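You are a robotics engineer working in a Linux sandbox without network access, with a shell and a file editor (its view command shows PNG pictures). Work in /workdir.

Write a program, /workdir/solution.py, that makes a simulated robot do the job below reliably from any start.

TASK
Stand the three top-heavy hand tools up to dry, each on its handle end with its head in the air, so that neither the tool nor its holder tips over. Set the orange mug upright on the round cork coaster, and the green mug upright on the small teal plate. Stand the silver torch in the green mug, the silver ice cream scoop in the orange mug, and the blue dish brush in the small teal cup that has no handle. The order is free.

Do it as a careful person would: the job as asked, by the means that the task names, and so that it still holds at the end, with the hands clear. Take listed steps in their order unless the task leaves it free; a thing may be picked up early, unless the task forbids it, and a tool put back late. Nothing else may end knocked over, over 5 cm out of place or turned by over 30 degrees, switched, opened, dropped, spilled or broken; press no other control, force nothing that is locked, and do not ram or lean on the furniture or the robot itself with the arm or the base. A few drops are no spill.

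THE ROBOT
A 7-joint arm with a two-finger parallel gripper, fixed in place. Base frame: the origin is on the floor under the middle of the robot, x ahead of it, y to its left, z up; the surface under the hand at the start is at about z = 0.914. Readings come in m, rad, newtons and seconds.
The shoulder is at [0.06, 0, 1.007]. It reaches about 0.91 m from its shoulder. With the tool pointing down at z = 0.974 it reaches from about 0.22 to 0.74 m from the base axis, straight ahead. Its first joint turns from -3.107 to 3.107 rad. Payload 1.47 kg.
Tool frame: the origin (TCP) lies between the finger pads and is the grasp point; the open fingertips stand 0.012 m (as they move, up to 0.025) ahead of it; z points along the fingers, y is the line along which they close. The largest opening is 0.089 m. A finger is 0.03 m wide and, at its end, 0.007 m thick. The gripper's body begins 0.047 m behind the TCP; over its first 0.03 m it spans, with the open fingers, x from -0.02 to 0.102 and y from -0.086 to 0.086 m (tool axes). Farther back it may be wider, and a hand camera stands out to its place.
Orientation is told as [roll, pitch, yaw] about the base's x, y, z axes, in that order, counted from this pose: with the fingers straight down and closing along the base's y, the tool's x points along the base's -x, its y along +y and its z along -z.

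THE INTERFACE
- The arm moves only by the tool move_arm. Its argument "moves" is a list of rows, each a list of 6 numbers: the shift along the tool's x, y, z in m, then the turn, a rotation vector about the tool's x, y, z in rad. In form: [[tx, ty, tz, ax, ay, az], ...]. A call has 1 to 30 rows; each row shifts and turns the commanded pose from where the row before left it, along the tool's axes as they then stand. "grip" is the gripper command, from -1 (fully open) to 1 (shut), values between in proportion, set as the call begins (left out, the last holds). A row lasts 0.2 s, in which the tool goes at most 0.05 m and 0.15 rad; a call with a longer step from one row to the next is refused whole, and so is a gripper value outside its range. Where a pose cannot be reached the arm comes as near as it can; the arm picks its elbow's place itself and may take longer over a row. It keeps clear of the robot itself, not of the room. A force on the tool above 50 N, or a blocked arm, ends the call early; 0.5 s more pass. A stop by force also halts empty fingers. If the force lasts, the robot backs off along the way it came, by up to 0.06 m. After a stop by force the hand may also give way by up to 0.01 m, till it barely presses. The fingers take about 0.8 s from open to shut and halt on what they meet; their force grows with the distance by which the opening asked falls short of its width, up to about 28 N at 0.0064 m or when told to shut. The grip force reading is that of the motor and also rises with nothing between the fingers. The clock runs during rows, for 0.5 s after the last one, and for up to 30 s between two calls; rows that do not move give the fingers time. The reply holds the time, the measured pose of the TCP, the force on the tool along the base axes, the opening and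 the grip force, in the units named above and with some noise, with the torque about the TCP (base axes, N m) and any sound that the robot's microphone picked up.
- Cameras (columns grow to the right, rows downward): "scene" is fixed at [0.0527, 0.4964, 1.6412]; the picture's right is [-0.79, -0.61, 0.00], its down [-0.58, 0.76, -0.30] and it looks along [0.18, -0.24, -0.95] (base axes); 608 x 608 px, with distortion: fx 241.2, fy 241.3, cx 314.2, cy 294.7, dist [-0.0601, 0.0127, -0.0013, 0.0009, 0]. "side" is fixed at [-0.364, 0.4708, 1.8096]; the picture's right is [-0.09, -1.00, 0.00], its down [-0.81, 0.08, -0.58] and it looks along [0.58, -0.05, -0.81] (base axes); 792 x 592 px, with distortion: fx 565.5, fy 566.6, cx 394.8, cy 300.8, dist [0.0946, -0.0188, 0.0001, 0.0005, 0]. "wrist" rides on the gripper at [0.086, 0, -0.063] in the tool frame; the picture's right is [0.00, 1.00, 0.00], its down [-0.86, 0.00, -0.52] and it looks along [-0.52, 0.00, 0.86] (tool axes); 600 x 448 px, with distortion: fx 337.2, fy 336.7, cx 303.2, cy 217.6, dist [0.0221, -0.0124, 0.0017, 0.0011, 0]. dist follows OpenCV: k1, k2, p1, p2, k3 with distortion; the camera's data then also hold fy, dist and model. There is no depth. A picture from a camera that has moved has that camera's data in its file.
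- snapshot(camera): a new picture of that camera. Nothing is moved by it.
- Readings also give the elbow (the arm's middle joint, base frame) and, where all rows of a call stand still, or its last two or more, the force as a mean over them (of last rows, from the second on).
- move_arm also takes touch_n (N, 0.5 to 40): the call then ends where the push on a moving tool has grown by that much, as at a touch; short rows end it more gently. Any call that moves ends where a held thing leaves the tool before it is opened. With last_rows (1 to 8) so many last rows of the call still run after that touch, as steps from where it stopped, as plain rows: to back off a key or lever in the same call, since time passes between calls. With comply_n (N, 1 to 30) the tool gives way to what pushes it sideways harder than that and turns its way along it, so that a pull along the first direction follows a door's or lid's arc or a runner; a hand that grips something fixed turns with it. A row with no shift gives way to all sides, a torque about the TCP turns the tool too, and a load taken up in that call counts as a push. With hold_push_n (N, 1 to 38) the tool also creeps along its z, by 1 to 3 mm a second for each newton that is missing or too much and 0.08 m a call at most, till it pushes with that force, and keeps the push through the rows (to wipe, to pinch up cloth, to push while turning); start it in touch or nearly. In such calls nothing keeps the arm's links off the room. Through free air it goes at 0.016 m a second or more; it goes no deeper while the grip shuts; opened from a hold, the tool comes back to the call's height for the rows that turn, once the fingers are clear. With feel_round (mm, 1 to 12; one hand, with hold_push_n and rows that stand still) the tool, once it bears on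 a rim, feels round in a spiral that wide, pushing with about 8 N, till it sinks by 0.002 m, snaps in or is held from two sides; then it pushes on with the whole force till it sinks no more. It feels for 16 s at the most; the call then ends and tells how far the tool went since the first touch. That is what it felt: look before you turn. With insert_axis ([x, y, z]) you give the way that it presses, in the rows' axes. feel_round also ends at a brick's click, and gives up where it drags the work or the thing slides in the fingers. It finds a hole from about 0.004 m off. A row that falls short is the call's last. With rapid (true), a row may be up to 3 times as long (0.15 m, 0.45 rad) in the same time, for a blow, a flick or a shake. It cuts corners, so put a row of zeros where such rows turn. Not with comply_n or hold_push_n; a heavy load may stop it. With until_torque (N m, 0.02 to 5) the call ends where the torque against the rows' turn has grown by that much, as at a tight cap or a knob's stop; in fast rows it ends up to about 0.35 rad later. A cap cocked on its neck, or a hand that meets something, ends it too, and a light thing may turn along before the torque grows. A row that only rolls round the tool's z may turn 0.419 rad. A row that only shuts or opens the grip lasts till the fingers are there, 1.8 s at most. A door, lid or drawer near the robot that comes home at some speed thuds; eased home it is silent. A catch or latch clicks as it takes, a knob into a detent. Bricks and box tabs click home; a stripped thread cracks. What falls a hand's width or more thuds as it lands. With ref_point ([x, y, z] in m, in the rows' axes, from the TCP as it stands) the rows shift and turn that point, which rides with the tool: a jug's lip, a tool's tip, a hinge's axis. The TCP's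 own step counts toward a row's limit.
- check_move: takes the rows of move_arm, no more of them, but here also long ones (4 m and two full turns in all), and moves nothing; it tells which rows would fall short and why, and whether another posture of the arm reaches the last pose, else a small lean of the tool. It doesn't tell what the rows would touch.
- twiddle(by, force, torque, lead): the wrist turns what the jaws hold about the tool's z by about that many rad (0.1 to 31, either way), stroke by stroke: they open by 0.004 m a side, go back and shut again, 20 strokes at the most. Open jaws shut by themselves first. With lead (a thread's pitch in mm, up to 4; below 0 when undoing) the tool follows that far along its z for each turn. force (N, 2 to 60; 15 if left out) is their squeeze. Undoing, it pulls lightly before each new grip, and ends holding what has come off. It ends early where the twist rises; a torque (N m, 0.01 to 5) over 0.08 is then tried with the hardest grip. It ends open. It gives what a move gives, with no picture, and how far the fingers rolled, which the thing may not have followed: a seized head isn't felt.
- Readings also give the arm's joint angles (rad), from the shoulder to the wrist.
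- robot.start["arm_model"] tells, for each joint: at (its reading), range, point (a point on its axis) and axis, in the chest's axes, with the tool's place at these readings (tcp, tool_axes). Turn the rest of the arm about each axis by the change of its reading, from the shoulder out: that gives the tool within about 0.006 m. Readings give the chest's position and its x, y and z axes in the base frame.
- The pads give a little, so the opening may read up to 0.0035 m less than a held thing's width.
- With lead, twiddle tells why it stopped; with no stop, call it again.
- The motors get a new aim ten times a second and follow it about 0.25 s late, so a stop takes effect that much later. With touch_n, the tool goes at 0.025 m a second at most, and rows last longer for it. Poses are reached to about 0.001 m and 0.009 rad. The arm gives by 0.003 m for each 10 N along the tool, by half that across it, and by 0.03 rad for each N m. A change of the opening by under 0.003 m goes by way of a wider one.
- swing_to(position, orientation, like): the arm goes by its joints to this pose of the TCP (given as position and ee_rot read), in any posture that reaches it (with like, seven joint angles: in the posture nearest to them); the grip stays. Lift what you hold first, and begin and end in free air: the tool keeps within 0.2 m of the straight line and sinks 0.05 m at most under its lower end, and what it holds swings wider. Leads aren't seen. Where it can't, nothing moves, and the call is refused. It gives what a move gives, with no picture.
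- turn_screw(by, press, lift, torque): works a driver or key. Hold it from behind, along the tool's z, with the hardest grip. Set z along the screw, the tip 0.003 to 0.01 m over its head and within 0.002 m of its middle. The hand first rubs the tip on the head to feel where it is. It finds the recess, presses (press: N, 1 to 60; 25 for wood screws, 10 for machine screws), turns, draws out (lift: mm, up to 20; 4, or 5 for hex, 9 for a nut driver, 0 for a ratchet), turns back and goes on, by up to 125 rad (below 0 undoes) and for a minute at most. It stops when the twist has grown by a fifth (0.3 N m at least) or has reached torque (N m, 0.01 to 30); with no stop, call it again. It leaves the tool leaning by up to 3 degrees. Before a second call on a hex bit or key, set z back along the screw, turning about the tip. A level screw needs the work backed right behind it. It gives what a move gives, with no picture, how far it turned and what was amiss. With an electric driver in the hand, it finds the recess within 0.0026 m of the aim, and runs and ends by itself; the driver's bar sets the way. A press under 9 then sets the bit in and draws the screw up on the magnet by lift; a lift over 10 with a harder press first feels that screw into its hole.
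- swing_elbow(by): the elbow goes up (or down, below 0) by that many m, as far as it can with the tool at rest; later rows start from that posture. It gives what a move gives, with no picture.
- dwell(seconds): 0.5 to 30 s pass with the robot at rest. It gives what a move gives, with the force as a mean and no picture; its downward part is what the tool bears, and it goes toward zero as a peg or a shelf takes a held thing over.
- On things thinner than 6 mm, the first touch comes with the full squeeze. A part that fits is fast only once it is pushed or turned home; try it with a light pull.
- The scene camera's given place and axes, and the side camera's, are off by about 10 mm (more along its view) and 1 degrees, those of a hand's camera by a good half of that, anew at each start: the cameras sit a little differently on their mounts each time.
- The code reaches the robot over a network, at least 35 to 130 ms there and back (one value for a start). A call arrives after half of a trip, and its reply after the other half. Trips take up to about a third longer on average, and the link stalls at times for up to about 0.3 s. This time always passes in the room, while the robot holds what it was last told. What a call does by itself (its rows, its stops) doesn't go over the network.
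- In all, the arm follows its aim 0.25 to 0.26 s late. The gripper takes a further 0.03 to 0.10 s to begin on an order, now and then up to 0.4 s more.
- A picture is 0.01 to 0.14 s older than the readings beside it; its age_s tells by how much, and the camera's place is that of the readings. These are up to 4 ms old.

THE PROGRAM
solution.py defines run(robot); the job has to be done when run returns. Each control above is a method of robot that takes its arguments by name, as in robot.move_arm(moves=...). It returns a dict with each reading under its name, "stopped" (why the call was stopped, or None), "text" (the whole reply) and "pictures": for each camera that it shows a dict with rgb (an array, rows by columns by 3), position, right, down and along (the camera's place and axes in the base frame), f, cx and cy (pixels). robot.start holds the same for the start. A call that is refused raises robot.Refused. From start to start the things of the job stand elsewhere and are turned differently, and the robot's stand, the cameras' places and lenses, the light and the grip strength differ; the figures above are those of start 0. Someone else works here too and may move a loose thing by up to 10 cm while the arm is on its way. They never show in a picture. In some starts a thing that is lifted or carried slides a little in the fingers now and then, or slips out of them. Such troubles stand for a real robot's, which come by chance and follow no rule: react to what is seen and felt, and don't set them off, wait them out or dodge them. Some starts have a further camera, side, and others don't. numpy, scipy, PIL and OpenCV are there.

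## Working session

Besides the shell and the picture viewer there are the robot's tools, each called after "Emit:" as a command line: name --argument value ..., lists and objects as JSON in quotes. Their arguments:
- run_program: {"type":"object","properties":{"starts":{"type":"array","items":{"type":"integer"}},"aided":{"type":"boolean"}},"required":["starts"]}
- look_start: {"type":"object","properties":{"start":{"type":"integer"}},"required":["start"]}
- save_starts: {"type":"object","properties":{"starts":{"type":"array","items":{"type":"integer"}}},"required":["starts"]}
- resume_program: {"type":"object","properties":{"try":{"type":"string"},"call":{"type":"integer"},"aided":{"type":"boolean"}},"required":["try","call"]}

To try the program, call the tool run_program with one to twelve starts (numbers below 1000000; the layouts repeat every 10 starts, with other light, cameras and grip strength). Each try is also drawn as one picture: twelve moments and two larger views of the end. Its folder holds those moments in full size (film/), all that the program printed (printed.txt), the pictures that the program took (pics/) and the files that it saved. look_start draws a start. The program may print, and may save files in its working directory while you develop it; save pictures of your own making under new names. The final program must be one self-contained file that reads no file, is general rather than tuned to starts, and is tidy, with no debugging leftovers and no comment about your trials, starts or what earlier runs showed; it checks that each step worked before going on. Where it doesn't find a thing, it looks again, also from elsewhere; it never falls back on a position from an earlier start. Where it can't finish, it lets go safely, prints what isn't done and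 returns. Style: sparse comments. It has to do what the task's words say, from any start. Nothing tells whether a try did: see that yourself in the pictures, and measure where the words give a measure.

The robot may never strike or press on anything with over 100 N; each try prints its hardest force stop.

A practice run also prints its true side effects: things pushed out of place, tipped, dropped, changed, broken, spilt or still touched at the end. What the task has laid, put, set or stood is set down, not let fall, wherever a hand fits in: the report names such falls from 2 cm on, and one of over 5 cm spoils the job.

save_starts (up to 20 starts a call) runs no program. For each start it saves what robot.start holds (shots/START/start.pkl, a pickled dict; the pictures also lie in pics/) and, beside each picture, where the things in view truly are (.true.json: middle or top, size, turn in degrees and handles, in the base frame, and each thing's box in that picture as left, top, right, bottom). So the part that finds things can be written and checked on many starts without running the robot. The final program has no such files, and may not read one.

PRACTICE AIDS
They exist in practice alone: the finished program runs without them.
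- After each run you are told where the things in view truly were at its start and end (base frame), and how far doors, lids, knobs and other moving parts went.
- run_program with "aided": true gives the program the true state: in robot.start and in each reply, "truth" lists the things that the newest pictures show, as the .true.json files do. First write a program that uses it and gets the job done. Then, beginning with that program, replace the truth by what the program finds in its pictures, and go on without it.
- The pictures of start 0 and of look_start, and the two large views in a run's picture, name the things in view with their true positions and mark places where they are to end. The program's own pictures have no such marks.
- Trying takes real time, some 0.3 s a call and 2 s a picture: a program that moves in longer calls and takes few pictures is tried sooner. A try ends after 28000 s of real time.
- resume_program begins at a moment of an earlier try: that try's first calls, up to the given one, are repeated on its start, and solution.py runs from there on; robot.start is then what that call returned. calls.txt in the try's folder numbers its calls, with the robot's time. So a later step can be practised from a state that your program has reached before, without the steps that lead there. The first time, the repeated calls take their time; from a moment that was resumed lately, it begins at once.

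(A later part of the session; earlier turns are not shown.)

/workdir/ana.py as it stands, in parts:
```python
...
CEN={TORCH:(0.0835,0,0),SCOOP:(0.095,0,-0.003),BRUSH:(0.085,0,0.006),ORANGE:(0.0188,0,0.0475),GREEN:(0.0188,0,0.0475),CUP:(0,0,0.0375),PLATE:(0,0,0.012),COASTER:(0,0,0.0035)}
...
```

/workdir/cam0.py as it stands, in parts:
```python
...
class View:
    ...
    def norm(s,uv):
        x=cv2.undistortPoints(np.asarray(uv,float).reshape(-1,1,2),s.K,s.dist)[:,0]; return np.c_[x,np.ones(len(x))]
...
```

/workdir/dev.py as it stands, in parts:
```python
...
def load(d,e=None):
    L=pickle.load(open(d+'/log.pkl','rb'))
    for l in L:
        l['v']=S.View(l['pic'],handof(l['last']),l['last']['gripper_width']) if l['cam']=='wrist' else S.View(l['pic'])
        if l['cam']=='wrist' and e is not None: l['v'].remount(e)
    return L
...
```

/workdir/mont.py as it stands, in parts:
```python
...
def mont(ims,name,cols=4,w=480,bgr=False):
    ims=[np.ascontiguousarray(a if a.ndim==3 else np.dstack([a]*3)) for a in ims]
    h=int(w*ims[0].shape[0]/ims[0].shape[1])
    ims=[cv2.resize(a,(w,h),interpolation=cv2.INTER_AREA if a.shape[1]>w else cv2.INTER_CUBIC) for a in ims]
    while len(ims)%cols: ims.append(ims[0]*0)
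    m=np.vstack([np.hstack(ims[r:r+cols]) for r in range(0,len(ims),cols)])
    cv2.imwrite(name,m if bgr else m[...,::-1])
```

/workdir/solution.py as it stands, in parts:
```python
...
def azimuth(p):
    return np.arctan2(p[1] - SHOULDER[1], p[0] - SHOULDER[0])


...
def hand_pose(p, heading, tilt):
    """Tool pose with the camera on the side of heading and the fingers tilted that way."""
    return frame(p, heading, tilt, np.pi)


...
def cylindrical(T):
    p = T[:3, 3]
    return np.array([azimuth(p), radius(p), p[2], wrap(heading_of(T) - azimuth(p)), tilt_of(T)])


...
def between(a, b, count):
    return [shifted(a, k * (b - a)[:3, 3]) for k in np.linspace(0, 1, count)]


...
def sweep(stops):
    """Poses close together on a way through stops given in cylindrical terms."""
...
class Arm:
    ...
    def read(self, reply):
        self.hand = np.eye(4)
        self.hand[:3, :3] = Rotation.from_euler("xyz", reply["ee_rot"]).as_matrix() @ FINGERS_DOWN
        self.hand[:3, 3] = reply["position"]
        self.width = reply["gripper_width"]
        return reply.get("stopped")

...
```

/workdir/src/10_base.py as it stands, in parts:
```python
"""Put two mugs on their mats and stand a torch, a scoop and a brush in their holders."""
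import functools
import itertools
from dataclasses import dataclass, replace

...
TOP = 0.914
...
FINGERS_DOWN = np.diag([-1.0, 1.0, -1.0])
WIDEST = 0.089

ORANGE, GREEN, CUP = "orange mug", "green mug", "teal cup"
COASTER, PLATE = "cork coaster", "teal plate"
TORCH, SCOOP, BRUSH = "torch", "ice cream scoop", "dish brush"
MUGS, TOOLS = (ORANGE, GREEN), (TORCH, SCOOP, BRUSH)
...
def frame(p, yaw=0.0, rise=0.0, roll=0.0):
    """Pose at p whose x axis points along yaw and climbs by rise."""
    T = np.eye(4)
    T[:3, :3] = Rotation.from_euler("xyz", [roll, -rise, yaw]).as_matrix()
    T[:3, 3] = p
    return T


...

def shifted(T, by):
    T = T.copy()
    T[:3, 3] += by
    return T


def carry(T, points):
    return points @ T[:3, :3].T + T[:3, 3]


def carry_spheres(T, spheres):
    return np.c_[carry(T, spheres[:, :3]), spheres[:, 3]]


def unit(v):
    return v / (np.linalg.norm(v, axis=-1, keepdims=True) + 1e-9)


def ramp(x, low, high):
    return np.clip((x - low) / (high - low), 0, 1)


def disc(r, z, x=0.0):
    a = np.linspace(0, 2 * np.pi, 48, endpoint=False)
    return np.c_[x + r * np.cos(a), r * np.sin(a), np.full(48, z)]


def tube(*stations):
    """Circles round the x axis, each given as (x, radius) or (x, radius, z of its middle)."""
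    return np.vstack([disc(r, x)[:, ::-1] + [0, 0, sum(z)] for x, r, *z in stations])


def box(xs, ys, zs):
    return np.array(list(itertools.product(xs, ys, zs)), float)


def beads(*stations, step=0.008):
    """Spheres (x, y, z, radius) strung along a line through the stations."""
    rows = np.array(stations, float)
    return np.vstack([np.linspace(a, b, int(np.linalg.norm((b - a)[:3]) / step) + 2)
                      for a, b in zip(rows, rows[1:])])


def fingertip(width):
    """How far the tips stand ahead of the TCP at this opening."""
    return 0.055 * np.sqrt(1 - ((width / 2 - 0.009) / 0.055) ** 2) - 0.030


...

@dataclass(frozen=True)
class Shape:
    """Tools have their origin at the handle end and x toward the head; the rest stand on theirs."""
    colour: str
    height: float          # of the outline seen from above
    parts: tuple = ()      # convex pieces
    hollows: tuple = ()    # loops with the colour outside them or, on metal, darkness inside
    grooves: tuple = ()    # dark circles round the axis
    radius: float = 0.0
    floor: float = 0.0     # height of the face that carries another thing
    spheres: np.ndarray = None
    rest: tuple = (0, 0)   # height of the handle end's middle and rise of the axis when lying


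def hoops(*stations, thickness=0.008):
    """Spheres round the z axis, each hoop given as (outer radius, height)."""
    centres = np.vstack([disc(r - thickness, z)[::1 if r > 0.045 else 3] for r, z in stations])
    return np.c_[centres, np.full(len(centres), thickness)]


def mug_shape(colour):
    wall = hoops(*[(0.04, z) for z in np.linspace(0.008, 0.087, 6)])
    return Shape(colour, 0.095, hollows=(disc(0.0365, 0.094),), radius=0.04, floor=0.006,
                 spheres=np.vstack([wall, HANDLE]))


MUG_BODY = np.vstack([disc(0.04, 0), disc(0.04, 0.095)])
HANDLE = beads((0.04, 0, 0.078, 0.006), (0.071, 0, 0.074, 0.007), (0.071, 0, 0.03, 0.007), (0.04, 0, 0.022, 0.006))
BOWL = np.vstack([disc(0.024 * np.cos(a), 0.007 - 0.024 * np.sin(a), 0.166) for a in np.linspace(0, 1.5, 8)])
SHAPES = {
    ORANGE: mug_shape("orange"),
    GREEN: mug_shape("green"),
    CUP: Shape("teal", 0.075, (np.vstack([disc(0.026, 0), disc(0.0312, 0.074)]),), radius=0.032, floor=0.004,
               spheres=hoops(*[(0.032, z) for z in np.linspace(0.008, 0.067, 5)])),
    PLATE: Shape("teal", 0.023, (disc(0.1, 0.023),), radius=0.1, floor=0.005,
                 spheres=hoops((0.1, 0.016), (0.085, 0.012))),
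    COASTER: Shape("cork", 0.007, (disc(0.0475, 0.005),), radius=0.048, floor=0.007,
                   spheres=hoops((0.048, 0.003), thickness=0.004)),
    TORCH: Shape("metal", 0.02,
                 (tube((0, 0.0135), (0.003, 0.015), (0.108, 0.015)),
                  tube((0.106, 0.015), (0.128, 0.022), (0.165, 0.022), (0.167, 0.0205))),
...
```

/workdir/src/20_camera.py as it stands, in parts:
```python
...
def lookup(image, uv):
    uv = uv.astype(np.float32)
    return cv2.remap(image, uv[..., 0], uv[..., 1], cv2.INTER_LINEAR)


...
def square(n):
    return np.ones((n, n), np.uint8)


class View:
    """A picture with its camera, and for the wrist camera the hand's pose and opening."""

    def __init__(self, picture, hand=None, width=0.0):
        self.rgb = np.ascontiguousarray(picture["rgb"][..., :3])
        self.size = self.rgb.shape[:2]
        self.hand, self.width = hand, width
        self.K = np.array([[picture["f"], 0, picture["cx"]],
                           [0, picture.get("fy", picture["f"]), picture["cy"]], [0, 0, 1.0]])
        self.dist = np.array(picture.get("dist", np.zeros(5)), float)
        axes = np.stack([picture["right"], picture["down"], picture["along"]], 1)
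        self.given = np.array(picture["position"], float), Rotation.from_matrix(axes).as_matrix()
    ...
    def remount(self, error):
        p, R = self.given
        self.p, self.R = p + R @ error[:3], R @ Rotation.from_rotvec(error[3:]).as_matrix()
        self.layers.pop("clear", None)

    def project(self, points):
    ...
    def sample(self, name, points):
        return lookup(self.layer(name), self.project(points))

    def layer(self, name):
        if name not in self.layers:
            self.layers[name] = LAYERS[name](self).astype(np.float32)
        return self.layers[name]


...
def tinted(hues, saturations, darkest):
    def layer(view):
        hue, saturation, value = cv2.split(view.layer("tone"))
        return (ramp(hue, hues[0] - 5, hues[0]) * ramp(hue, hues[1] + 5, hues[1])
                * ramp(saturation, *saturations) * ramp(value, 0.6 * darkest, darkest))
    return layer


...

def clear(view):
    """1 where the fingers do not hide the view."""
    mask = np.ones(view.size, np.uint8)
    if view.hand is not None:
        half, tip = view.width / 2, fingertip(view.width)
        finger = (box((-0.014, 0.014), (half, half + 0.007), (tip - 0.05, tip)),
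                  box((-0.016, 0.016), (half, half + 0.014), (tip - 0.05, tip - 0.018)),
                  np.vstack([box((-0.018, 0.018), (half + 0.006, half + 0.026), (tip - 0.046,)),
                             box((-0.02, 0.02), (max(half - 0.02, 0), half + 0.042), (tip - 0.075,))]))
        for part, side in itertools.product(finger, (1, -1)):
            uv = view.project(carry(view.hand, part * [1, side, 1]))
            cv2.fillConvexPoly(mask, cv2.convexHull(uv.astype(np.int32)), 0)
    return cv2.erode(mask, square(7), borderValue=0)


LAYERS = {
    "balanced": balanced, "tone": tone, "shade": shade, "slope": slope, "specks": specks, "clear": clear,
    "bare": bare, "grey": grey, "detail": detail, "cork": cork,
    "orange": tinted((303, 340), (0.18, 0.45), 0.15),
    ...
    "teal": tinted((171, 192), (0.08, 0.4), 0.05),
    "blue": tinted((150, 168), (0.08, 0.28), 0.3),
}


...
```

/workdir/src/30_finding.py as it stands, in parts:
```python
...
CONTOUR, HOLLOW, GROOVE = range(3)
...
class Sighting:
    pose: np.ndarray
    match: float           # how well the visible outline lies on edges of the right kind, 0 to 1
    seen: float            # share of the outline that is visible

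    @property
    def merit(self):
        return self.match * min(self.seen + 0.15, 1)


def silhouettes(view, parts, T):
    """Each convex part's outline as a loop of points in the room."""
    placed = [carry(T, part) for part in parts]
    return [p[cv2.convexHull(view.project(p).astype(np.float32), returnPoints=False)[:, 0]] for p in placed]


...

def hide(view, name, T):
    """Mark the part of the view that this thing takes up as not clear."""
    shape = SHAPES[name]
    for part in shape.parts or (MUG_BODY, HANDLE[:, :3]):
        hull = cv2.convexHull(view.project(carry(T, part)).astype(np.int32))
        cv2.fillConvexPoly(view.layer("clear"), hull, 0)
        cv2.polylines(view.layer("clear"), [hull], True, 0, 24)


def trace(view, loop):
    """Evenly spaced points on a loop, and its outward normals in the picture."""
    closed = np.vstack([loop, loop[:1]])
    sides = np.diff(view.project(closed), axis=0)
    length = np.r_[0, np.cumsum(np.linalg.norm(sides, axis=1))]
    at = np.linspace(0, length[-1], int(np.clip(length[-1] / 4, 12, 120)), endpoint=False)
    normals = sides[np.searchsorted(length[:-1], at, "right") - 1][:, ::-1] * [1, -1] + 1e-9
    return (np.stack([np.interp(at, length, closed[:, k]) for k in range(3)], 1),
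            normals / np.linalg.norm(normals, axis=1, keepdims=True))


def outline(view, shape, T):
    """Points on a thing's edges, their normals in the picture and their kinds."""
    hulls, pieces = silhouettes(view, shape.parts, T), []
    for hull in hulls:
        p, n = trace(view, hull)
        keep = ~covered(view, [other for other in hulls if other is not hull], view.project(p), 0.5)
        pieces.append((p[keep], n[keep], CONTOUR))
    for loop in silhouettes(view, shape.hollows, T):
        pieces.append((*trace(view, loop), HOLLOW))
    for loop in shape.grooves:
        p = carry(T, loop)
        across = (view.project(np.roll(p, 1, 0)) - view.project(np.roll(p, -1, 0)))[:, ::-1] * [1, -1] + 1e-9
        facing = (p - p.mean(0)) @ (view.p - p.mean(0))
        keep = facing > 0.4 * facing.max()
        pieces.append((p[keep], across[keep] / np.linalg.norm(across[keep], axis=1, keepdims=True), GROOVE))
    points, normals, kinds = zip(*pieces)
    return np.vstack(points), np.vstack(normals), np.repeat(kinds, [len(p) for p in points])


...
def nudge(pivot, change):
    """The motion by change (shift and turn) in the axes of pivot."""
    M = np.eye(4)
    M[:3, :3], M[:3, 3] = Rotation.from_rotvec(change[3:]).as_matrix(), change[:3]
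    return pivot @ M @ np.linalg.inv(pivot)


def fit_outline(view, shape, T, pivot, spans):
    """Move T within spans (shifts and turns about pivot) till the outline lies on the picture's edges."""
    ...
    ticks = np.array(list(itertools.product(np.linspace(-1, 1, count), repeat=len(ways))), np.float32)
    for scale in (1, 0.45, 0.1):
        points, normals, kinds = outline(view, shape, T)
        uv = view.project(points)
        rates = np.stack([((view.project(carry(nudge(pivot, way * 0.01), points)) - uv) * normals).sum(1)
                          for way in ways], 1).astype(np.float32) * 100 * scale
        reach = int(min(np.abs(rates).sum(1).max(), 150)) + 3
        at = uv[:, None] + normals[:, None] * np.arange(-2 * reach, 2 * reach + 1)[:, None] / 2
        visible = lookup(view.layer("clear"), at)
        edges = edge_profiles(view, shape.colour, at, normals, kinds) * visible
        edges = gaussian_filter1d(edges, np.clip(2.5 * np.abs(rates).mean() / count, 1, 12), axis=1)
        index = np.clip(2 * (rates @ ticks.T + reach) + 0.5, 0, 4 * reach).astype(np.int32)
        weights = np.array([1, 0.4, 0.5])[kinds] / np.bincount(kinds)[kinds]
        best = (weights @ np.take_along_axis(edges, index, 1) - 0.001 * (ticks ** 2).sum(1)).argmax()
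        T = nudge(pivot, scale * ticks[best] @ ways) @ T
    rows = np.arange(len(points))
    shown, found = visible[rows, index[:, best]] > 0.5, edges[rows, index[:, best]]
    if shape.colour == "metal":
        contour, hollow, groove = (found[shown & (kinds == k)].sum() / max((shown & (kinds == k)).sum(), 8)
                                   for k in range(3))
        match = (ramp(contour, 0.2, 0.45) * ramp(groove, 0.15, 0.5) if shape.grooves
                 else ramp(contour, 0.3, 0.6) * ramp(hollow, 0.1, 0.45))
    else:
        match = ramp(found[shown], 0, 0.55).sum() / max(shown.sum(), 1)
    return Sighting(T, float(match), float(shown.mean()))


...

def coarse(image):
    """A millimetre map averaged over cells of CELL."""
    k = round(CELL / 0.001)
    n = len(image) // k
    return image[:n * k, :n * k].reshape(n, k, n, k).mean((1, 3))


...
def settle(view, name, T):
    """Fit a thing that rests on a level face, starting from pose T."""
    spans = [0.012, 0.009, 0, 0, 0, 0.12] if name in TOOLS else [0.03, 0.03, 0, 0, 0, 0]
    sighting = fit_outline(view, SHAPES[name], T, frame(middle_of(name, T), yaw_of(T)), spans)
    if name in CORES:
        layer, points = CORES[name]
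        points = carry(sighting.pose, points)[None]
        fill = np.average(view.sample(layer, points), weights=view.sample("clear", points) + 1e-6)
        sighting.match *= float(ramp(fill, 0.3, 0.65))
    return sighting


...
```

View /workdir/v/a.png

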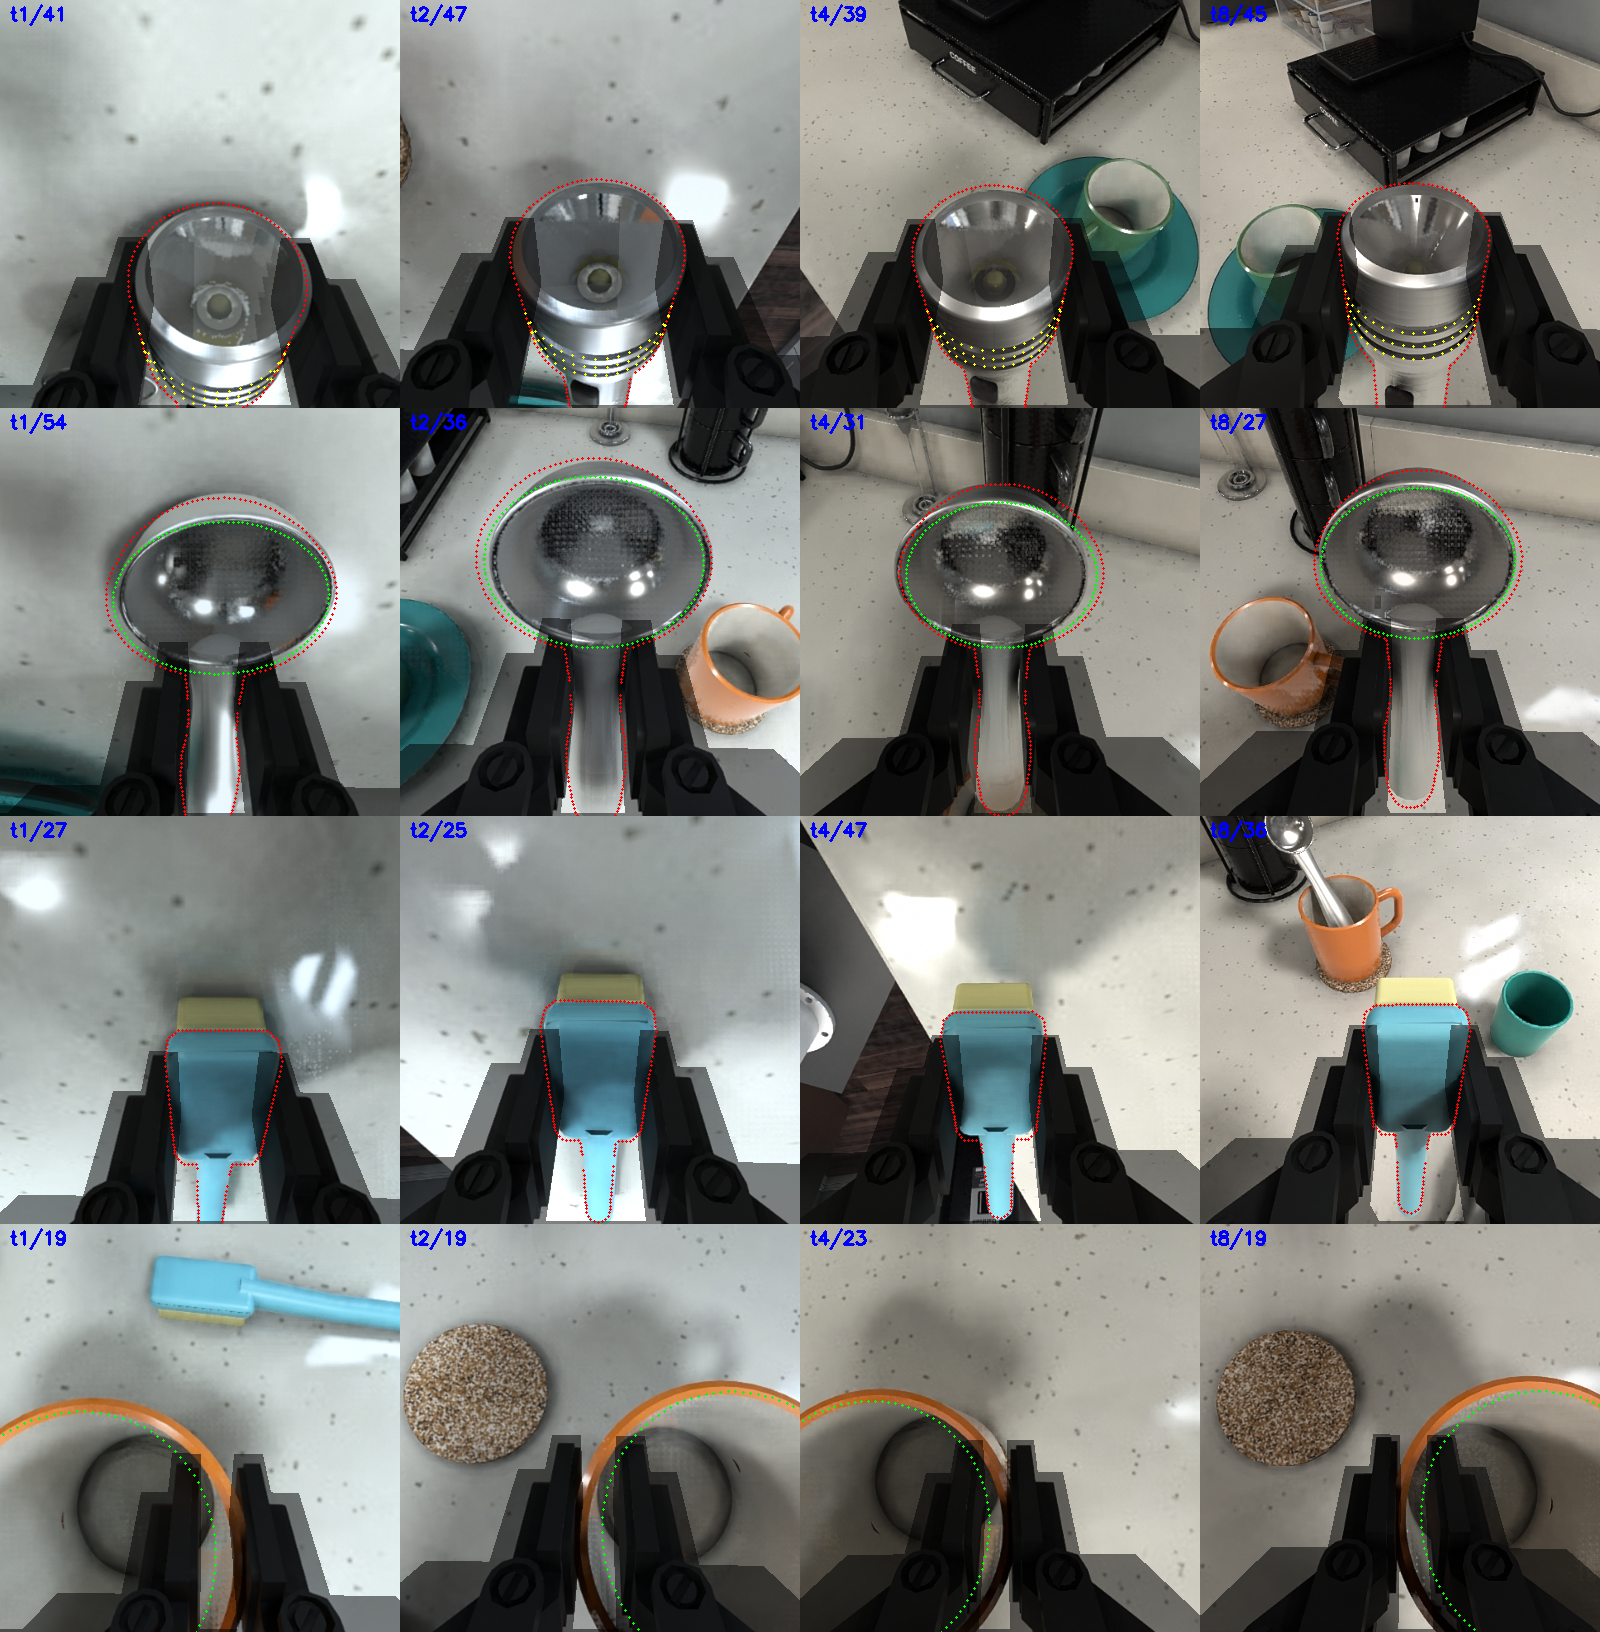

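```bash
cd /workdir; cat src/*.py > solution.py; cat >> solution.py <<'E'
def run(robot):
    np.set_printoptions(precision=2, suppress=True, linewidth=200)
    a = Arm(robot)
    def show(t, r): print(t, r["clock"], r["position"], np.array(r["joint angles"]), r["elbow"], r.get("stopped"))
    show("start", robot.start); print(cylindrical(a.hand))
    goal = hand_pose(np.array([0.70,-0.26,1.17]), azimuth([0.70,-0.26]), 1.12)
    def rows_for(poses, here, pace=0.03):
        rows=[]
        for pose in poses:
            step = np.linalg.inv(here) @ pose
            rows.append(np.r_[step[:3,3], Rotation.from_matrix(step[:3,:3]).as_rotvec()].tolist()); here=pose
        return rows
    r = robot.check_move(moves=rows_for(sweep([cylindrical(a.hand), cylindrical(goal)]), a.hand))
    print({k: v for k, v in r.items() if k != "pictures"})
    r = robot.swing_elbow(by=0.1); show("elbow", r); print(r["text"][:200]); a.read(r)
    az = float(azimuth(a.hand[:3,3]))
    r = robot.swing_to(position=r["position"], orientation=r["ee_rot"], like=[az, -0.4, 0, 2.4, 0, 0, 0]); show("swing", r); print(r["text"][:300]); a.read(r)
    for p in sweep([cylindrical(a.hand), cylindrical(goal)])[1::2]:
        r = robot.move_arm(moves=rows_for(between(a.hand, p, 3)[1:2]+[p], a.hand)); a.read(r); show("  m", r)
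E
python - <<'E'
import re,glob,numpy as np
for d in sorted(glob.glob('/workdir/runs/00[567]*')):
    out=[];prev=None
    for s in open(d+'/log.txt'):
        m=re.search(r'^(\d+) \S+ \S+ (\S*) .*?\[(.*?)\] w .* J \[(.*?)\]',s)
        if not m: continue
        p=eval(m[3]);J=eval(m[4]);e=J[0]-np.arctan2(p[1],p[0]-.06)
        if prev is not None and abs(e-prev)>0.9: out.append(f"{m[1]}{m[2].replace('transfer','').replace('>travel','')}:{prev:.1f}>{e:.1f}(J6 {J[5]})")
        prev=e
    print(d[-7:],len(out),' '.join(o for o in out if 'deliver' in o))
E
```

```text
_start1 2 150>deliver>seek:-1.9>0.4(J6 0.1)
_start2 2 72>deliver>seek:0.9>-0.3(J6 0.6)
_start3 1 103>deliver>seek:-1.1>0.5(J6 0.0)
_start4 4 135>deliver:-0.9>-2.7(J6 -0.1) 142>deliver>set_down:-2.5>-1.4(J6 0.3)
_start5 1 
start10 6 113>deliver>seek:-0.1>1.1(J6 0.2) 115>deliver:1.1>2.0(J6 0.3)
start11 3 82>deliver:0.9>1.9(J6 0.4)
start12 3 91>deliver>seek:0.2>-0.7(J6 -0.0) 93>deliver:-0.7>-2.6(J6 -0.1)
start13 1 
_start6 3 133>deliver>seek:-0.2>0.8(J6 0.0) 135>deliver:0.8>2.0(J6 0.2)
_start7 6 30>deliver>seek:2.1>1.2(J6 0.6)
_start8 2 96>deliver>seek:0.5>-2.1(J6 1.6)
_start9 2 77>deliver>seek:-0.7>0.5(J6 0.1)
```

Emit:
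resume_program --try "007_start12" --call 91

```text
start 12: the program ran to its end; ended at 192 s after 7 calls; force stops 0; side effects: none; picture: runs/008_start12/film.png
truly, at the start (base frame, m): mug middle [0.545, 0.073, 0.962], turned -52.0 degrees; cork coaster middle [0.525, 0.224, 0.917], turned -95.0 degrees; mug middle [0.716, 0.093, 0.962], turned 0.0 degrees; side plate middle [0.458, 0.566, 0.926], turned 149.0 degrees; torch middle [0.363, 0.2, 0.936], turned -90.0 degrees; mug top [0.697, 0.093, 0.92], turned 0.0 degrees; dish brush middle [0.387, -0.133, 0.928], turned 77.0 degrees; brush cup top [0.658, -0.264, 0.918], turned 63.0 degrees; ice cream scoop middle [0.451, 0.331, 0.927], turned -175.0 degrees; brush cup middle [0.658, -0.264, 0.952], turned 63.0 degrees
truly, at the end (base frame, m): mug middle [0.54, 0.221, 0.968], turned -29.0 degrees; cork coaster middle [0.525, 0.224, 0.917], turned -94.0 degrees; mug middle [0.468, 0.582, 0.967], turned 55.0 degrees; side plate middle [0.458, 0.566, 0.926], turned 149.0 degrees; torch middle [0.363, 0.2, 0.936], turned -90.0 degrees; mug top [0.457, 0.567, 0.925], turned 55.0 degrees; dish brush middle [0.389, -0.145, 0.928], turned 56.0 degrees; brush cup top [0.658, -0.264, 0.918], turned 63.0 degrees; ice cream scoop middle [0.451, 0.331, 0.927], turned -175.0 degrees; mug top [0.524, 0.23, 0.927], turned -29.0 degrees; hand soap pump middle [0.861, -0.337, 1.092], slid to -0.0 (shut 0.0, open 0.013); brush cup middle [0.658, -0.264, 0.952], turned 63.0 degrees; hand soap bottle middle [0.865, -0.335, 0.992], turned -65.0 degrees; faucet spout middle [0.813, -0.689, 1.2], turned to 0.0 degrees (shut -35.0, open 75.0)
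truly, parts that move: hand soap pump slides from 0 (shut) to 13 (open) mm: -0 at the start, -0 to -0 on the way, -0 at the end; frother whisk turns from 0 (shut) to 360 (open) degrees: -0 at the start, -0 to -0 on the way, -0 at the end; clean or dirty sign turns from 0 (shut) to 180 (open) degrees: 0 at the start, 0 to 0 on the way, 0 at the end; coffee maker brew button slides from 0 (shut) to 2 (open) mm: -0 at the start, -0 to -0 on the way, -0 at the end; pod drawer slides from 0 (shut) to 220 (open) mm: 0 at the start, 0 to 0 on the way, 0 at the end; coffee maker power button slides from 0 (shut) to 2 (open) mm: -0 at the start, -0 to -0 on the way, -0 at the end; cup size dial turns from 0 (shut) to 120 (open) degrees: 0 at the start, 0 to 0 on the way, 0 at the end; coffee drawer slides from 0 (shut) to 475 (open) mm: 0 at the start, 0 to 0 on the way, 0 at the end
start 182.6 [0.5725, -0.0949, 1.1418] [-0.87 -0.51  0.68  2.51  0.08 -0.06  0.27] [0.0153, 0.1042, 1.2821] None
[-0.18  0.52  1.14 -0.23  1.13]
{'stopped': None, 'text': 'every row is in reach', 'every row is in reach': ''}
elbow 184.7 [0.5725, -0.0947, 1.1419] [-0.33 -0.4   0.06  2.38 -1.24  0.12  1.33] [-0.0013, 0.0235, 1.3023] None
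clock: 184.7
position: [0.5725, -0.0947, 1.1419]
ee_rot: [-0.012, 1.126, 2.716]
contact_force: [0.1, -0.1, 0.3]
ft_torque: [-0.01, 0.0, -0.01]
gripper_width: 0.0001
grip_force: 21.2
joint angles: [-0.
swing 186.6 [0.5724, -0.0952, 1.1416] [-0.83 -0.49  0.57  2.5  -0.33 -0.05  0.62] [0.0104, 0.0957, 1.2833] None
clock: 186.6
position: [0.5724, -0.0952, 1.1416]
ee_rot: [-0.014, 1.128, 2.711]
contact_force: [-0.4, -0.9, -0.8]
ft_torque: [0.04, 0.02, -0.01]
gripper_width: 0.0001
grip_force: 21.4
joint angles: [-0.826, -0.494, 0.571, 2.501, -0.33, -0.054, 0.616]
elbow: [0.0104, 0.0957, 1.2833]
chest position: [
  m 187.8 [0.6065, -0.131, 1.1481] [-0.94 -0.34  0.62  2.37 -0.38 -0.07  0.57] [0.0526, 0.0636, 1.2986] None
  m 189.6 [0.6422, -0.167, 1.1564] [-1.11 -0.17  0.74  2.2  -0.44 -0.07  0.56] [0.0852, 0.0285, 1.3037] None
  m 190.8 [0.6733, -0.2138, 1.1638] [-1.35  0.04  0.94  1.99 -0.78  0.01  0.74] [0.1128, -0.0322, 1.3001] None
  m 191.9 [0.6999, -0.2606, 1.1715] [-1.34  0.27  0.97  1.79 -0.96  0.11  0.76] [0.1258, -0.0972, 1.2796] None
```

```bash
cd /workdir; cp -r src src_v1; python - <<'E'
import re
p='src/10_base.py'; s=open(p).read()
s=s.replace("import functools\nimport itertools\n","import copy\nimport functools\nimport itertools\n")
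s=s.replace('''WIDEST = 0.089
''','''WIDEST = 0.089
NOTHING = np.zeros((0, 4))
''')
s=s.replace('''def shifted(T, by):''','''def rise_of(T):
    return np.arcsin(T[2, 0])


def roll_of(T):
    return np.arctan2(T[2, 1], T[2, 2])


def shifted(T, by):''')
i=s.index('@dataclass(frozen=True)\nclass Shape')
s=s[:i]+'''@dataclass(frozen=True)
class Shape:
    """Tools have their origin at the handle end and x toward the head; the rest stand on theirs."""
    colour: str
    height: float          # of the outline seen from above
    spheres: np.ndarray
    parts: tuple = ()      # convex pieces
    hollows: tuple = ()    # loops with the colour outside them or, on metal, darkness inside
    grooves: tuple = ()    # dark circles round the axis
    radius: float = 0.0
    floor: float = 0.0     # height of the face that carries another thing
    rolls: tuple = (0.0,)  # the ways in which a tool can lie


def hoops(*stations, thickness=0.008):
    """Spheres round the z axis, each hoop given as (outer radius, height)."""
    centres = np.vstack([disc(r - thickness, z)[::1 if r > 0.045 else 3] for r, z in stations])
    return np.c_[centres, np.full(len(centres), thickness)]


def mug_shape(colour):
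    wall = hoops(*[(0.04, z) for z in np.linspace(0.008, 0.087, 6)])
    return Shape(colour, 0.095, np.vstack([wall, HANDLE]), hollows=(disc(0.0365, 0.094),), radius=0.04, floor=0.006)


MUG_BODY = np.vstack([disc(0.04, 0), disc(0.04, 0.095)])
HANDLE = beads((0.04, 0, 0.078, 0.006), (0.071, 0, 0.074, 0.007), (0.071, 0, 0.03, 0.007), (0.04, 0, 0.022, 0.006))
BOWL = np.vstack([disc(0.024 * np.cos(a), 0.007 - 0.024 * np.sin(a), 0.166) for a in np.linspace(0, 1.5, 8)])
SHAPES = {
    ORANGE: mug_shape("orange"),
    GREEN: mug_shape("green"),
    CUP: Shape("teal", 0.075, hoops(*[(0.032, z) for z in np.linspace(0.008, 0.067, 5)]),
               (np.vstack([disc(0.026, 0), disc(0.0312, 0.074)]),), radius=0.032, floor=0.004),
    PLATE: Shape("teal", 0.023, hoops((0.1, 0.015), (0.085, 0.01), (0.06, -0.003), (0.035, -0.003)),
                 (disc(0.1, 0.023),), radius=0.1, floor=0.005),
    COASTER: Shape("cork", 0.007, hoops((0.048, 0.003), (0.03, 0.003), thickness=0.004),
                   (disc(0.0475, 0.005),), radius=0.048, floor=0.007),
    TORCH: Shape("metal", 0.02,
                 beads((0.012, 0, 0, 0.0155), (0.1, 0, 0, 0.0155), (0.13, 0, 0, 0.022), (0.149, 0, 0, 0.0225)),
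                 (tube((0, 0.0135), (0.003, 0.015), (0.108, 0.015)),
                  tube((0.106, 0.015), (0.128, 0.022), (0.165, 0.022), (0.167, 0.0205))),
                 hollows=(tube((0.167, 0.0195))[::-1],),
                 grooves=tuple(tube((x, 0.022)) for x in (0.135, 0.141, 0.147))),
    SCOOP: Shape("metal", 0.017,
                 np.vstack([beads((0.012, 0, 0, 0.0125), (0.065, 0, 0, 0.0125), (0.1, 0, 0, 0.009), (0.14, 0, 0, 0.009)),
                            np.c_[disc(0.012, -0.005, 0.166)[::6], np.full(8, 0.012)]]),
                 (tube((0, 0.003), (0.004, 0.009), (0.012, 0.0125), (0.05, 0.013), (0.07, 0.0122), (0.095, 0.009)),
                  tube((0.09, 0.009), (0.118, 0.008)), tube((0.114, 0.008), (0.146, 0.009)), BOWL),
                 hollows=(disc(0.0225, 0.007, 0.166),), rolls=(0.0, np.pi)),
    BRUSH: Shape("brush", 0.016,
                 beads((0.006, 0, 0, 0.007), (0.07, 0, 0.003, 0.007), (0.112, 0, 0.011, 0.007),
                       (0.126, 0, 0.007, 0.014), (0.158, 0, 0.007, 0.0145)),
                 (tube((0, 0.007), (0.072, 0.007, 0.003)), tube((0.068, 0.007, 0.003), (0.12, 0.007, 0.012)),
                  np.vstack([box((0.116, 0.17), (-0.011, 0.011), (0.01, 0.017)),
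                             box((0.119, 0.167), (-0.014, 0.014), (0.01, 0.017)),
                             box((0.119, 0.167), (-0.011, 0.011), (0.007, 0.02))]),
                  box((0.121, 0.165), (-0.0115, 0.0115), (-0.007, 0.008))),
                 rolls=(0.0, np.pi, 1.45, -1.45)),
}


def middle_of(name, T):
    return carry(T, np.array([0.09 if name in TOOLS else 0.0, 0, 0]))


def spheres_of(poses):
    return np.vstack([NOTHING] + [carry_spheres(T, SHAPES[name].spheres) for name, T in poses.items()])


def without(poses, *names):
    return {name: T for name, T in poses.items() if name not in names}


def resting(name, p, yaw=0.0, roll=0.0, under=NOTHING):
    """How a thing rests with its middle over p: on the counter, or if a tool also on the spheres under it."""
    if name not in TOOLS:
        return frame([p[0], p[1], TOP], yaw)
    own = SHAPES[name].spheres - [0.09, 0, 0, 0]
    level = carry_spheres(frame([p[0], p[1], 0], yaw, 0, roll), own)
    off, touch = np.linalg.norm(level[:, None, :2] - under[:, :2], axis=2), own[:, 3:] + under[:, 3]
    borne = (under[:, 2] + np.sqrt(np.abs(touch ** 2 - off ** 2))) * (off < touch - 0.005)
    needed = np.maximum(borne.max(1, initial=0), TOP + own[:, 3]) - level[:, 2]
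    rises = np.linspace(-0.5, 0.5, 201)
    heights = (needed - rises[:, None] * own[:, 0]).max(1)
    k = (heights + 0.015 * rises).argmin()
    return frame([p[0], p[1], heights[k]], yaw, rises[k], roll) @ frame([-0.09, 0, 0])
'''
open(p,'w').write(s)

p='src/20_camera.py'; s=open(p).read()
s=s.replace('''        self.layers.pop("clear", None)
''','''        self.clear = np.ones(self.size, np.float32)
''')
s=s.replace('''    def layer(self, name):''','''    def shows(self, points):
        return lookup(self.clear, self.project(points))

    def layer(self, name):''')
i=s.index('def clear(view):'); j=s.index('LAYERS = {')
s=s[:i]+'''def brush(view):
    return np.maximum(view.layer("blue"), view.layer("yellow"))


'''+s[j:]
s=s.replace('''"specks": specks, "clear": clear,
    "bare": bare, "grey": grey, "detail": detail, "cork": cork,''','''"specks": specks,
    "bare": bare, "grey": grey, "detail": detail, "cork": cork, "brush": brush,''')
s=s.replace('''    "blue": tinted((150, 168), (0.08, 0.28), 0.3),
''','''    "blue": tinted((150, 168), (0.08, 0.28), 0.3),
    "yellow": tinted((255, 285), (0.1, 0.28), 0.3),
''')
s=s.replace('''        self.clear = np.ones(self.size, np.float32)
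''','''        self.clear = cv2.erode(np.ones(self.size, np.float32), square(7), borderValue=0)
        self.clear = self.behind([carry(self.hand, part) for part in finger_parts(self.width)], 3).clear

    def behind(self, parts, pixels=6):
        """This view with what the convex parts cover marked as not clear."""
        view = copy.copy(self)
        view.clear = self.clear.copy()
        for part in parts:
            hull = cv2.convexHull(self.project(part).astype(np.int32))
            cv2.fillConvexPoly(view.clear, hull, 0)
            cv2.polylines(view.clear, [hull], True, 0, 2 * pixels)
        return view
''')
s=s.replace('''class View:
    """A picture with its camera, and for the wrist camera the hand's pose and opening."""

    def __init__(self, picture, hand=None, width=0.0):''','''def finger_parts(width):
    half, tip = width / 2, fingertip(width)
    finger = (box((-0.014, 0.014), (half, half + 0.007), (tip - 0.05, tip)),
              box((-0.016, 0.016), (half, half + 0.014), (tip - 0.05, tip - 0.018)),
              np.vstack([box((-0.018, 0.018), (half + 0.006, half + 0.026), (tip - 0.046,)),
                         box((-0.02, 0.02), (max(half - 0.02, 0), half + 0.042), (tip - 0.075,))]))
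    return [part * [1, side, 1] for part in finger for side in (1, -1)]


class View:
    """A picture of the wrist camera with the hand's pose and opening."""

    def __init__(self, picture, hand, width):''')
open(p,'w').write(s)

p='src/30_finding.py'; s=open(p).read()
s=s.replace('lookup(view.layer("clear"), ','lookup(view.clear, ').replace('view.sample("clear", ','view.shows(')
i=s.index('def hide(view'); j=s.index('def trace(')
s=s[:i]+'''def solids(poses):
    """The convex parts of these things in the room."""
    return [carry(T, part) for name, T in poses.items() for part in SHAPES[name].parts or (MUG_BODY, HANDLE[:, :3])]


'''+s[j:]
s=s.replace('''    for loop in silhouettes(view, shape.hollows, T):
        pieces.append((*trace(view, loop), HOLLOW))
''','''    for loop in shape.hollows:
        p = carry(T, loop)
        if unit(np.cross(p[1] - p[0], p[2] - p[1]) * 1e6) @ unit(view.p - p.mean(0)) > 0.3 or not hulls:
            pieces.append((*trace(view, silhouettes(view, [loop], T)[0]), HOLLOW))
''')
s=s.replace('''    seen: float            # share of the outline that is visible
''','''    seen: float            # share of the outline that is visible
    edges: tuple = ()      # mean strength of the visible edges of each kind
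''')
i=s.index('    if shape.colour == "metal":\n        contour, hollow'); j=s.index('def coarse(')
s=s[:i]+'''    strengths = [found[shown & (kinds == k)].sum() / max((shown & (kinds == k)).sum(), 8) for k in range(3)]
    contour, hollow, groove = strengths
    if shape.colour != "metal":
        match = ramp(found[shown], 0, 0.55).sum() / max(shown.sum(), 1)
    elif shape.grooves:
        match = ramp(contour, 0.2, 0.45) * ramp(groove, 0.15, 0.5)
    else:
        match = ramp(contour, 0.3, 0.6) * (ramp(hollow, 0.1, 0.45) if HOLLOW in kinds else 0.9)
    return Sighting(T, float(match), float(shown.mean()), strengths)


'''+s[j:]
open(p,'w').write(s)
E
cat > t9.py <<'E'
from ana import *
D=pickle.load(open('H.pkl','rb'))
def in_hand(view,name,T):
    shape=SHAPES[name]
    head=view.hand.copy(); head[:3,3]=carry(T,np.array([0.16,0,0]))
    best=None; sc=[]
    for a in np.arange(-0.32,0.321,0.04):
        s=fit_outline(view,shape,nudge(view.hand,np.r_[0,0,0,0,a,0])@T,view.hand,[0.009,0.003,0.012,0,0,0])
        s.score=np.dot(s.edges,W[name])-0.15*abs(a); s.a=a; sc.append(s.score)
        if best is None or s.score>best.score: best=s
    return best,np.array(sc)
W={TORCH:[1,1,1],SCOOP:[1,1,0],BRUSH:[2,0,0]}
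for n in TOOLS:
    out=[];t0=time.time();c=[d for d in D if d['name']==n and not ('set_down' in d['tag']) and d['id'] not in('11/40','11/41','12/64','12/65','10/63','10/64','10/65','10/66','t1/28')]
    for d in c:
        v=View(d['pic'],d['hand'],d['width']); v.remount(d['mount']); T=d['hand']@d['grip']
        s,sc=in_hand(v,n,T)
        e=v.hand[:3,:3].T@(d['t']['centre']-carry(s.pose,np.array(CEN[n])))*1000
        dt=d['t']['tilt']-np.degrees(np.arccos(min(s.pose[2,2],1)))
        out.append((*e,dt,s.score))
        if np.linalg.norm(e)>6: print(n,d['id'],e.round(),round(dt),round(s.a,2),np.round(s.edges,2))
    out=np.array(out); print(n,len(c),'mean',out.mean(0),'std',out.std(0),'min score',out[:,4].min(),(time.time()-t0)/len(c))
E
python t9.py
```

```text
torch t4/37 [ 7.  1. -5.] -1 -0.04 [0.5  0.59 0.22]
torch t4/38 [ 7.  1. -5.] -1 -0.04 [0.48 0.6  0.26]
torch t8/43 [ 4. -2. -5.] -3 -0.0 [0.53 0.32 0.44]
torch t8/44 [ 9. -2. -5.] 1 -0.04 [0.41 0.42 0.35]
torch t8/46 [ 3. -1. -5.] -4 0.04 [0.67 0.39 0.41]
torch 47 mean [ 2.067 -1.225 -3.645 -2.853  1.633] std [1.812 0.994 0.708 0.939 0.164] min score 1.1717373139972842 1.9093673888673173
ice cream scoop t1/55 [-1. -2. -7.] -4 0.04 [0.41 0.63 0.  ]
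ice cream scoop t1/56 [-0. -1. -7.] -4 0.04 [0.34 0.63 0.  ]
ice cream scoop t2/34 [-0.  0. -7.] -2 -0.0 [0.58 0.42 0.  ]
ice cream scoop t2/35 [ 3. -0. -6.] -1 -0.04 [0.54 0.28 0.  ]
ice cream scoop t3/38 [-1. -2. -7.] -4 0.04 [0.4  0.59 0.  ]
ice cream scoop t4/28 [-0.  0. -7.] 0 -0.0 [0.65 0.51 0.  ]
ice cream scoop t4/29 [-1. -0. -6.] 0 -0.0 [0.48 0.44 0.  ]
ice cream scoop t4/30 [-3. -1. -7.] -6 0.08 [0.39 0.59 0.  ]
ice cream scoop t5/44 [-0.  0. -7.] 2 -0.0 [0.57 0.46 0.  ]
ice cream scoop t5/45 [9. 4. 4.] -13 -0.32 [0.5  0.43 0.  ]
ice cream scoop 10/50 [ 1. -1. -7.] -4 0.04 [0.35 0.61 0.  ]
ice cream scoop 10/51 [ 3. -1. -6.] -1 -0.04 [0.51 0.46 0.  ]
ice cream scoop 11/65 [ 2.  1. -6.] 1 -0.04 [0.53 0.42 0.  ]
ice cream scoop 11/66 [-1. -0. -7.] -4 0.04 [0.42 0.56 0.  ]
ice cream scoop 13/37 [ 1.  0. -9.] -1 0.12 [0.5  0.36 0.  ]
ice cream scoop t6/46 [-4. -1. -9.] -6 0.08 [0.5  0.62 0.  ]
ice cream scoop t6/47 [-2. -2. -7.] -4 0.04 [0.38 0.63 0.  ]
ice cream scoop t6/48 [-2. -2. -6.] -4 0.16 [0.4  0.53 0.  ]
ice cream scoop t7/48 [-2. -2. -9.] -6 0.08 [0.52 0.66 0.  ]
ice cream scoop t8/25 [ -3.   1. -12.] -1 0.08 [0.6  0.49 0.  ]
ice cream scoop t8/27 [-0.  1. -6.] -2 -0.0 [0.47 0.48 0.  ]
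ice cream scoop t9/45 [-1. -0. -7.] 1 -0.0 [0.58 0.49 0.  ]
ice cream scoop 50 mean [-0.254 -0.509 -4.829 -1.975  1.021] std [1.862 1.042 2.613 2.589 0.088] min score 0.8166747497799072 1.8821626567840577
dish brush t1/34 [  0.  -1. -15.] -18 0.32 [0.49 0.   0.  ]
dish brush t1/35 [ 5. -1.  6.] -2 0.04 [0.49 0.   0.  ]
dish brush t3/29 [12.  1. 30.] 19 -0.32 [0.5 0.  0. ]
dish brush t5/27 [  0.  -1. -17.] -18 0.32 [0.56 0.   0.  ]
dish brush t5/28 [ 1. -1.  7.] -4 0.08 [0.51 0.   0.  ]
dish brush 10/42 [1. 0. 9.] -4 0.08 [0.54 0.   0.  ]
dish brush 11/47 [15.  1. -9.] 2 -0.04 [0.54 0.   0.  ]
dish brush 11/48 [-2.  2. 11.] -2 0.04 [0.39 0.   0.  ]
dish brush 13/29 [  3.  -1. -17.] -17 0.32 [0.49 0.   0.  ]
dish brush 13/30 [  3.  -2. -17.] -17 0.32 [0.48 0.   0.  ]
dish brush t7/41 [-11.  -0.   0.] -18 0.32 [0.4 0.  0. ]
dish brush t7/42 [7. 1. 3.] -2 0.04 [0.55 0.   0.  ]
dish brush t9/29 [ -1.  -1. -16.] -18 0.32 [0.57 0.   0.  ]
dish brush t9/30 [ -0.  -0. -16.] -18 0.32 [0.52 0.   0.  ]
dish brush 58 mean [ 1.464 -0.325 -1.948 -3.9    1.105] std [3.343 0.843 7.019 6.363 0.157] min score 0.6222535213054997 0.8119799104230158
```

```bash
cd /workdir; cat > t10.py <<'E'
from ana import *
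D={d['id']:d for d in pickle.load(open('H.pkl','rb'))}
ims=[]
for k in ['t1/55','t5/45','t7/48','13/39','t8/25','t6/48']:
    d=D[k]; v=View(d['pic'],d['hand'],d['width']); v.remount(d['mount'])
    im=v.rgb.copy()
    ims.append(im[40:,150:450])
for k in ['t1/34','t3/29','11/47']:
    d=D[k]; v=View(d['pic'],d['hand'],d['width']); v.remount(d['mount'])
    ims.append(v.rgb[40:,150:450]); ims.append((np.dstack([v.layer('yellow'),v.clear*.3,v.layer('blue')])*255).astype(np.uint8)[40:,150:450])
mont(ims,'v/a.png',6,300)
E
python t10.py
```

```text
(no output)
```

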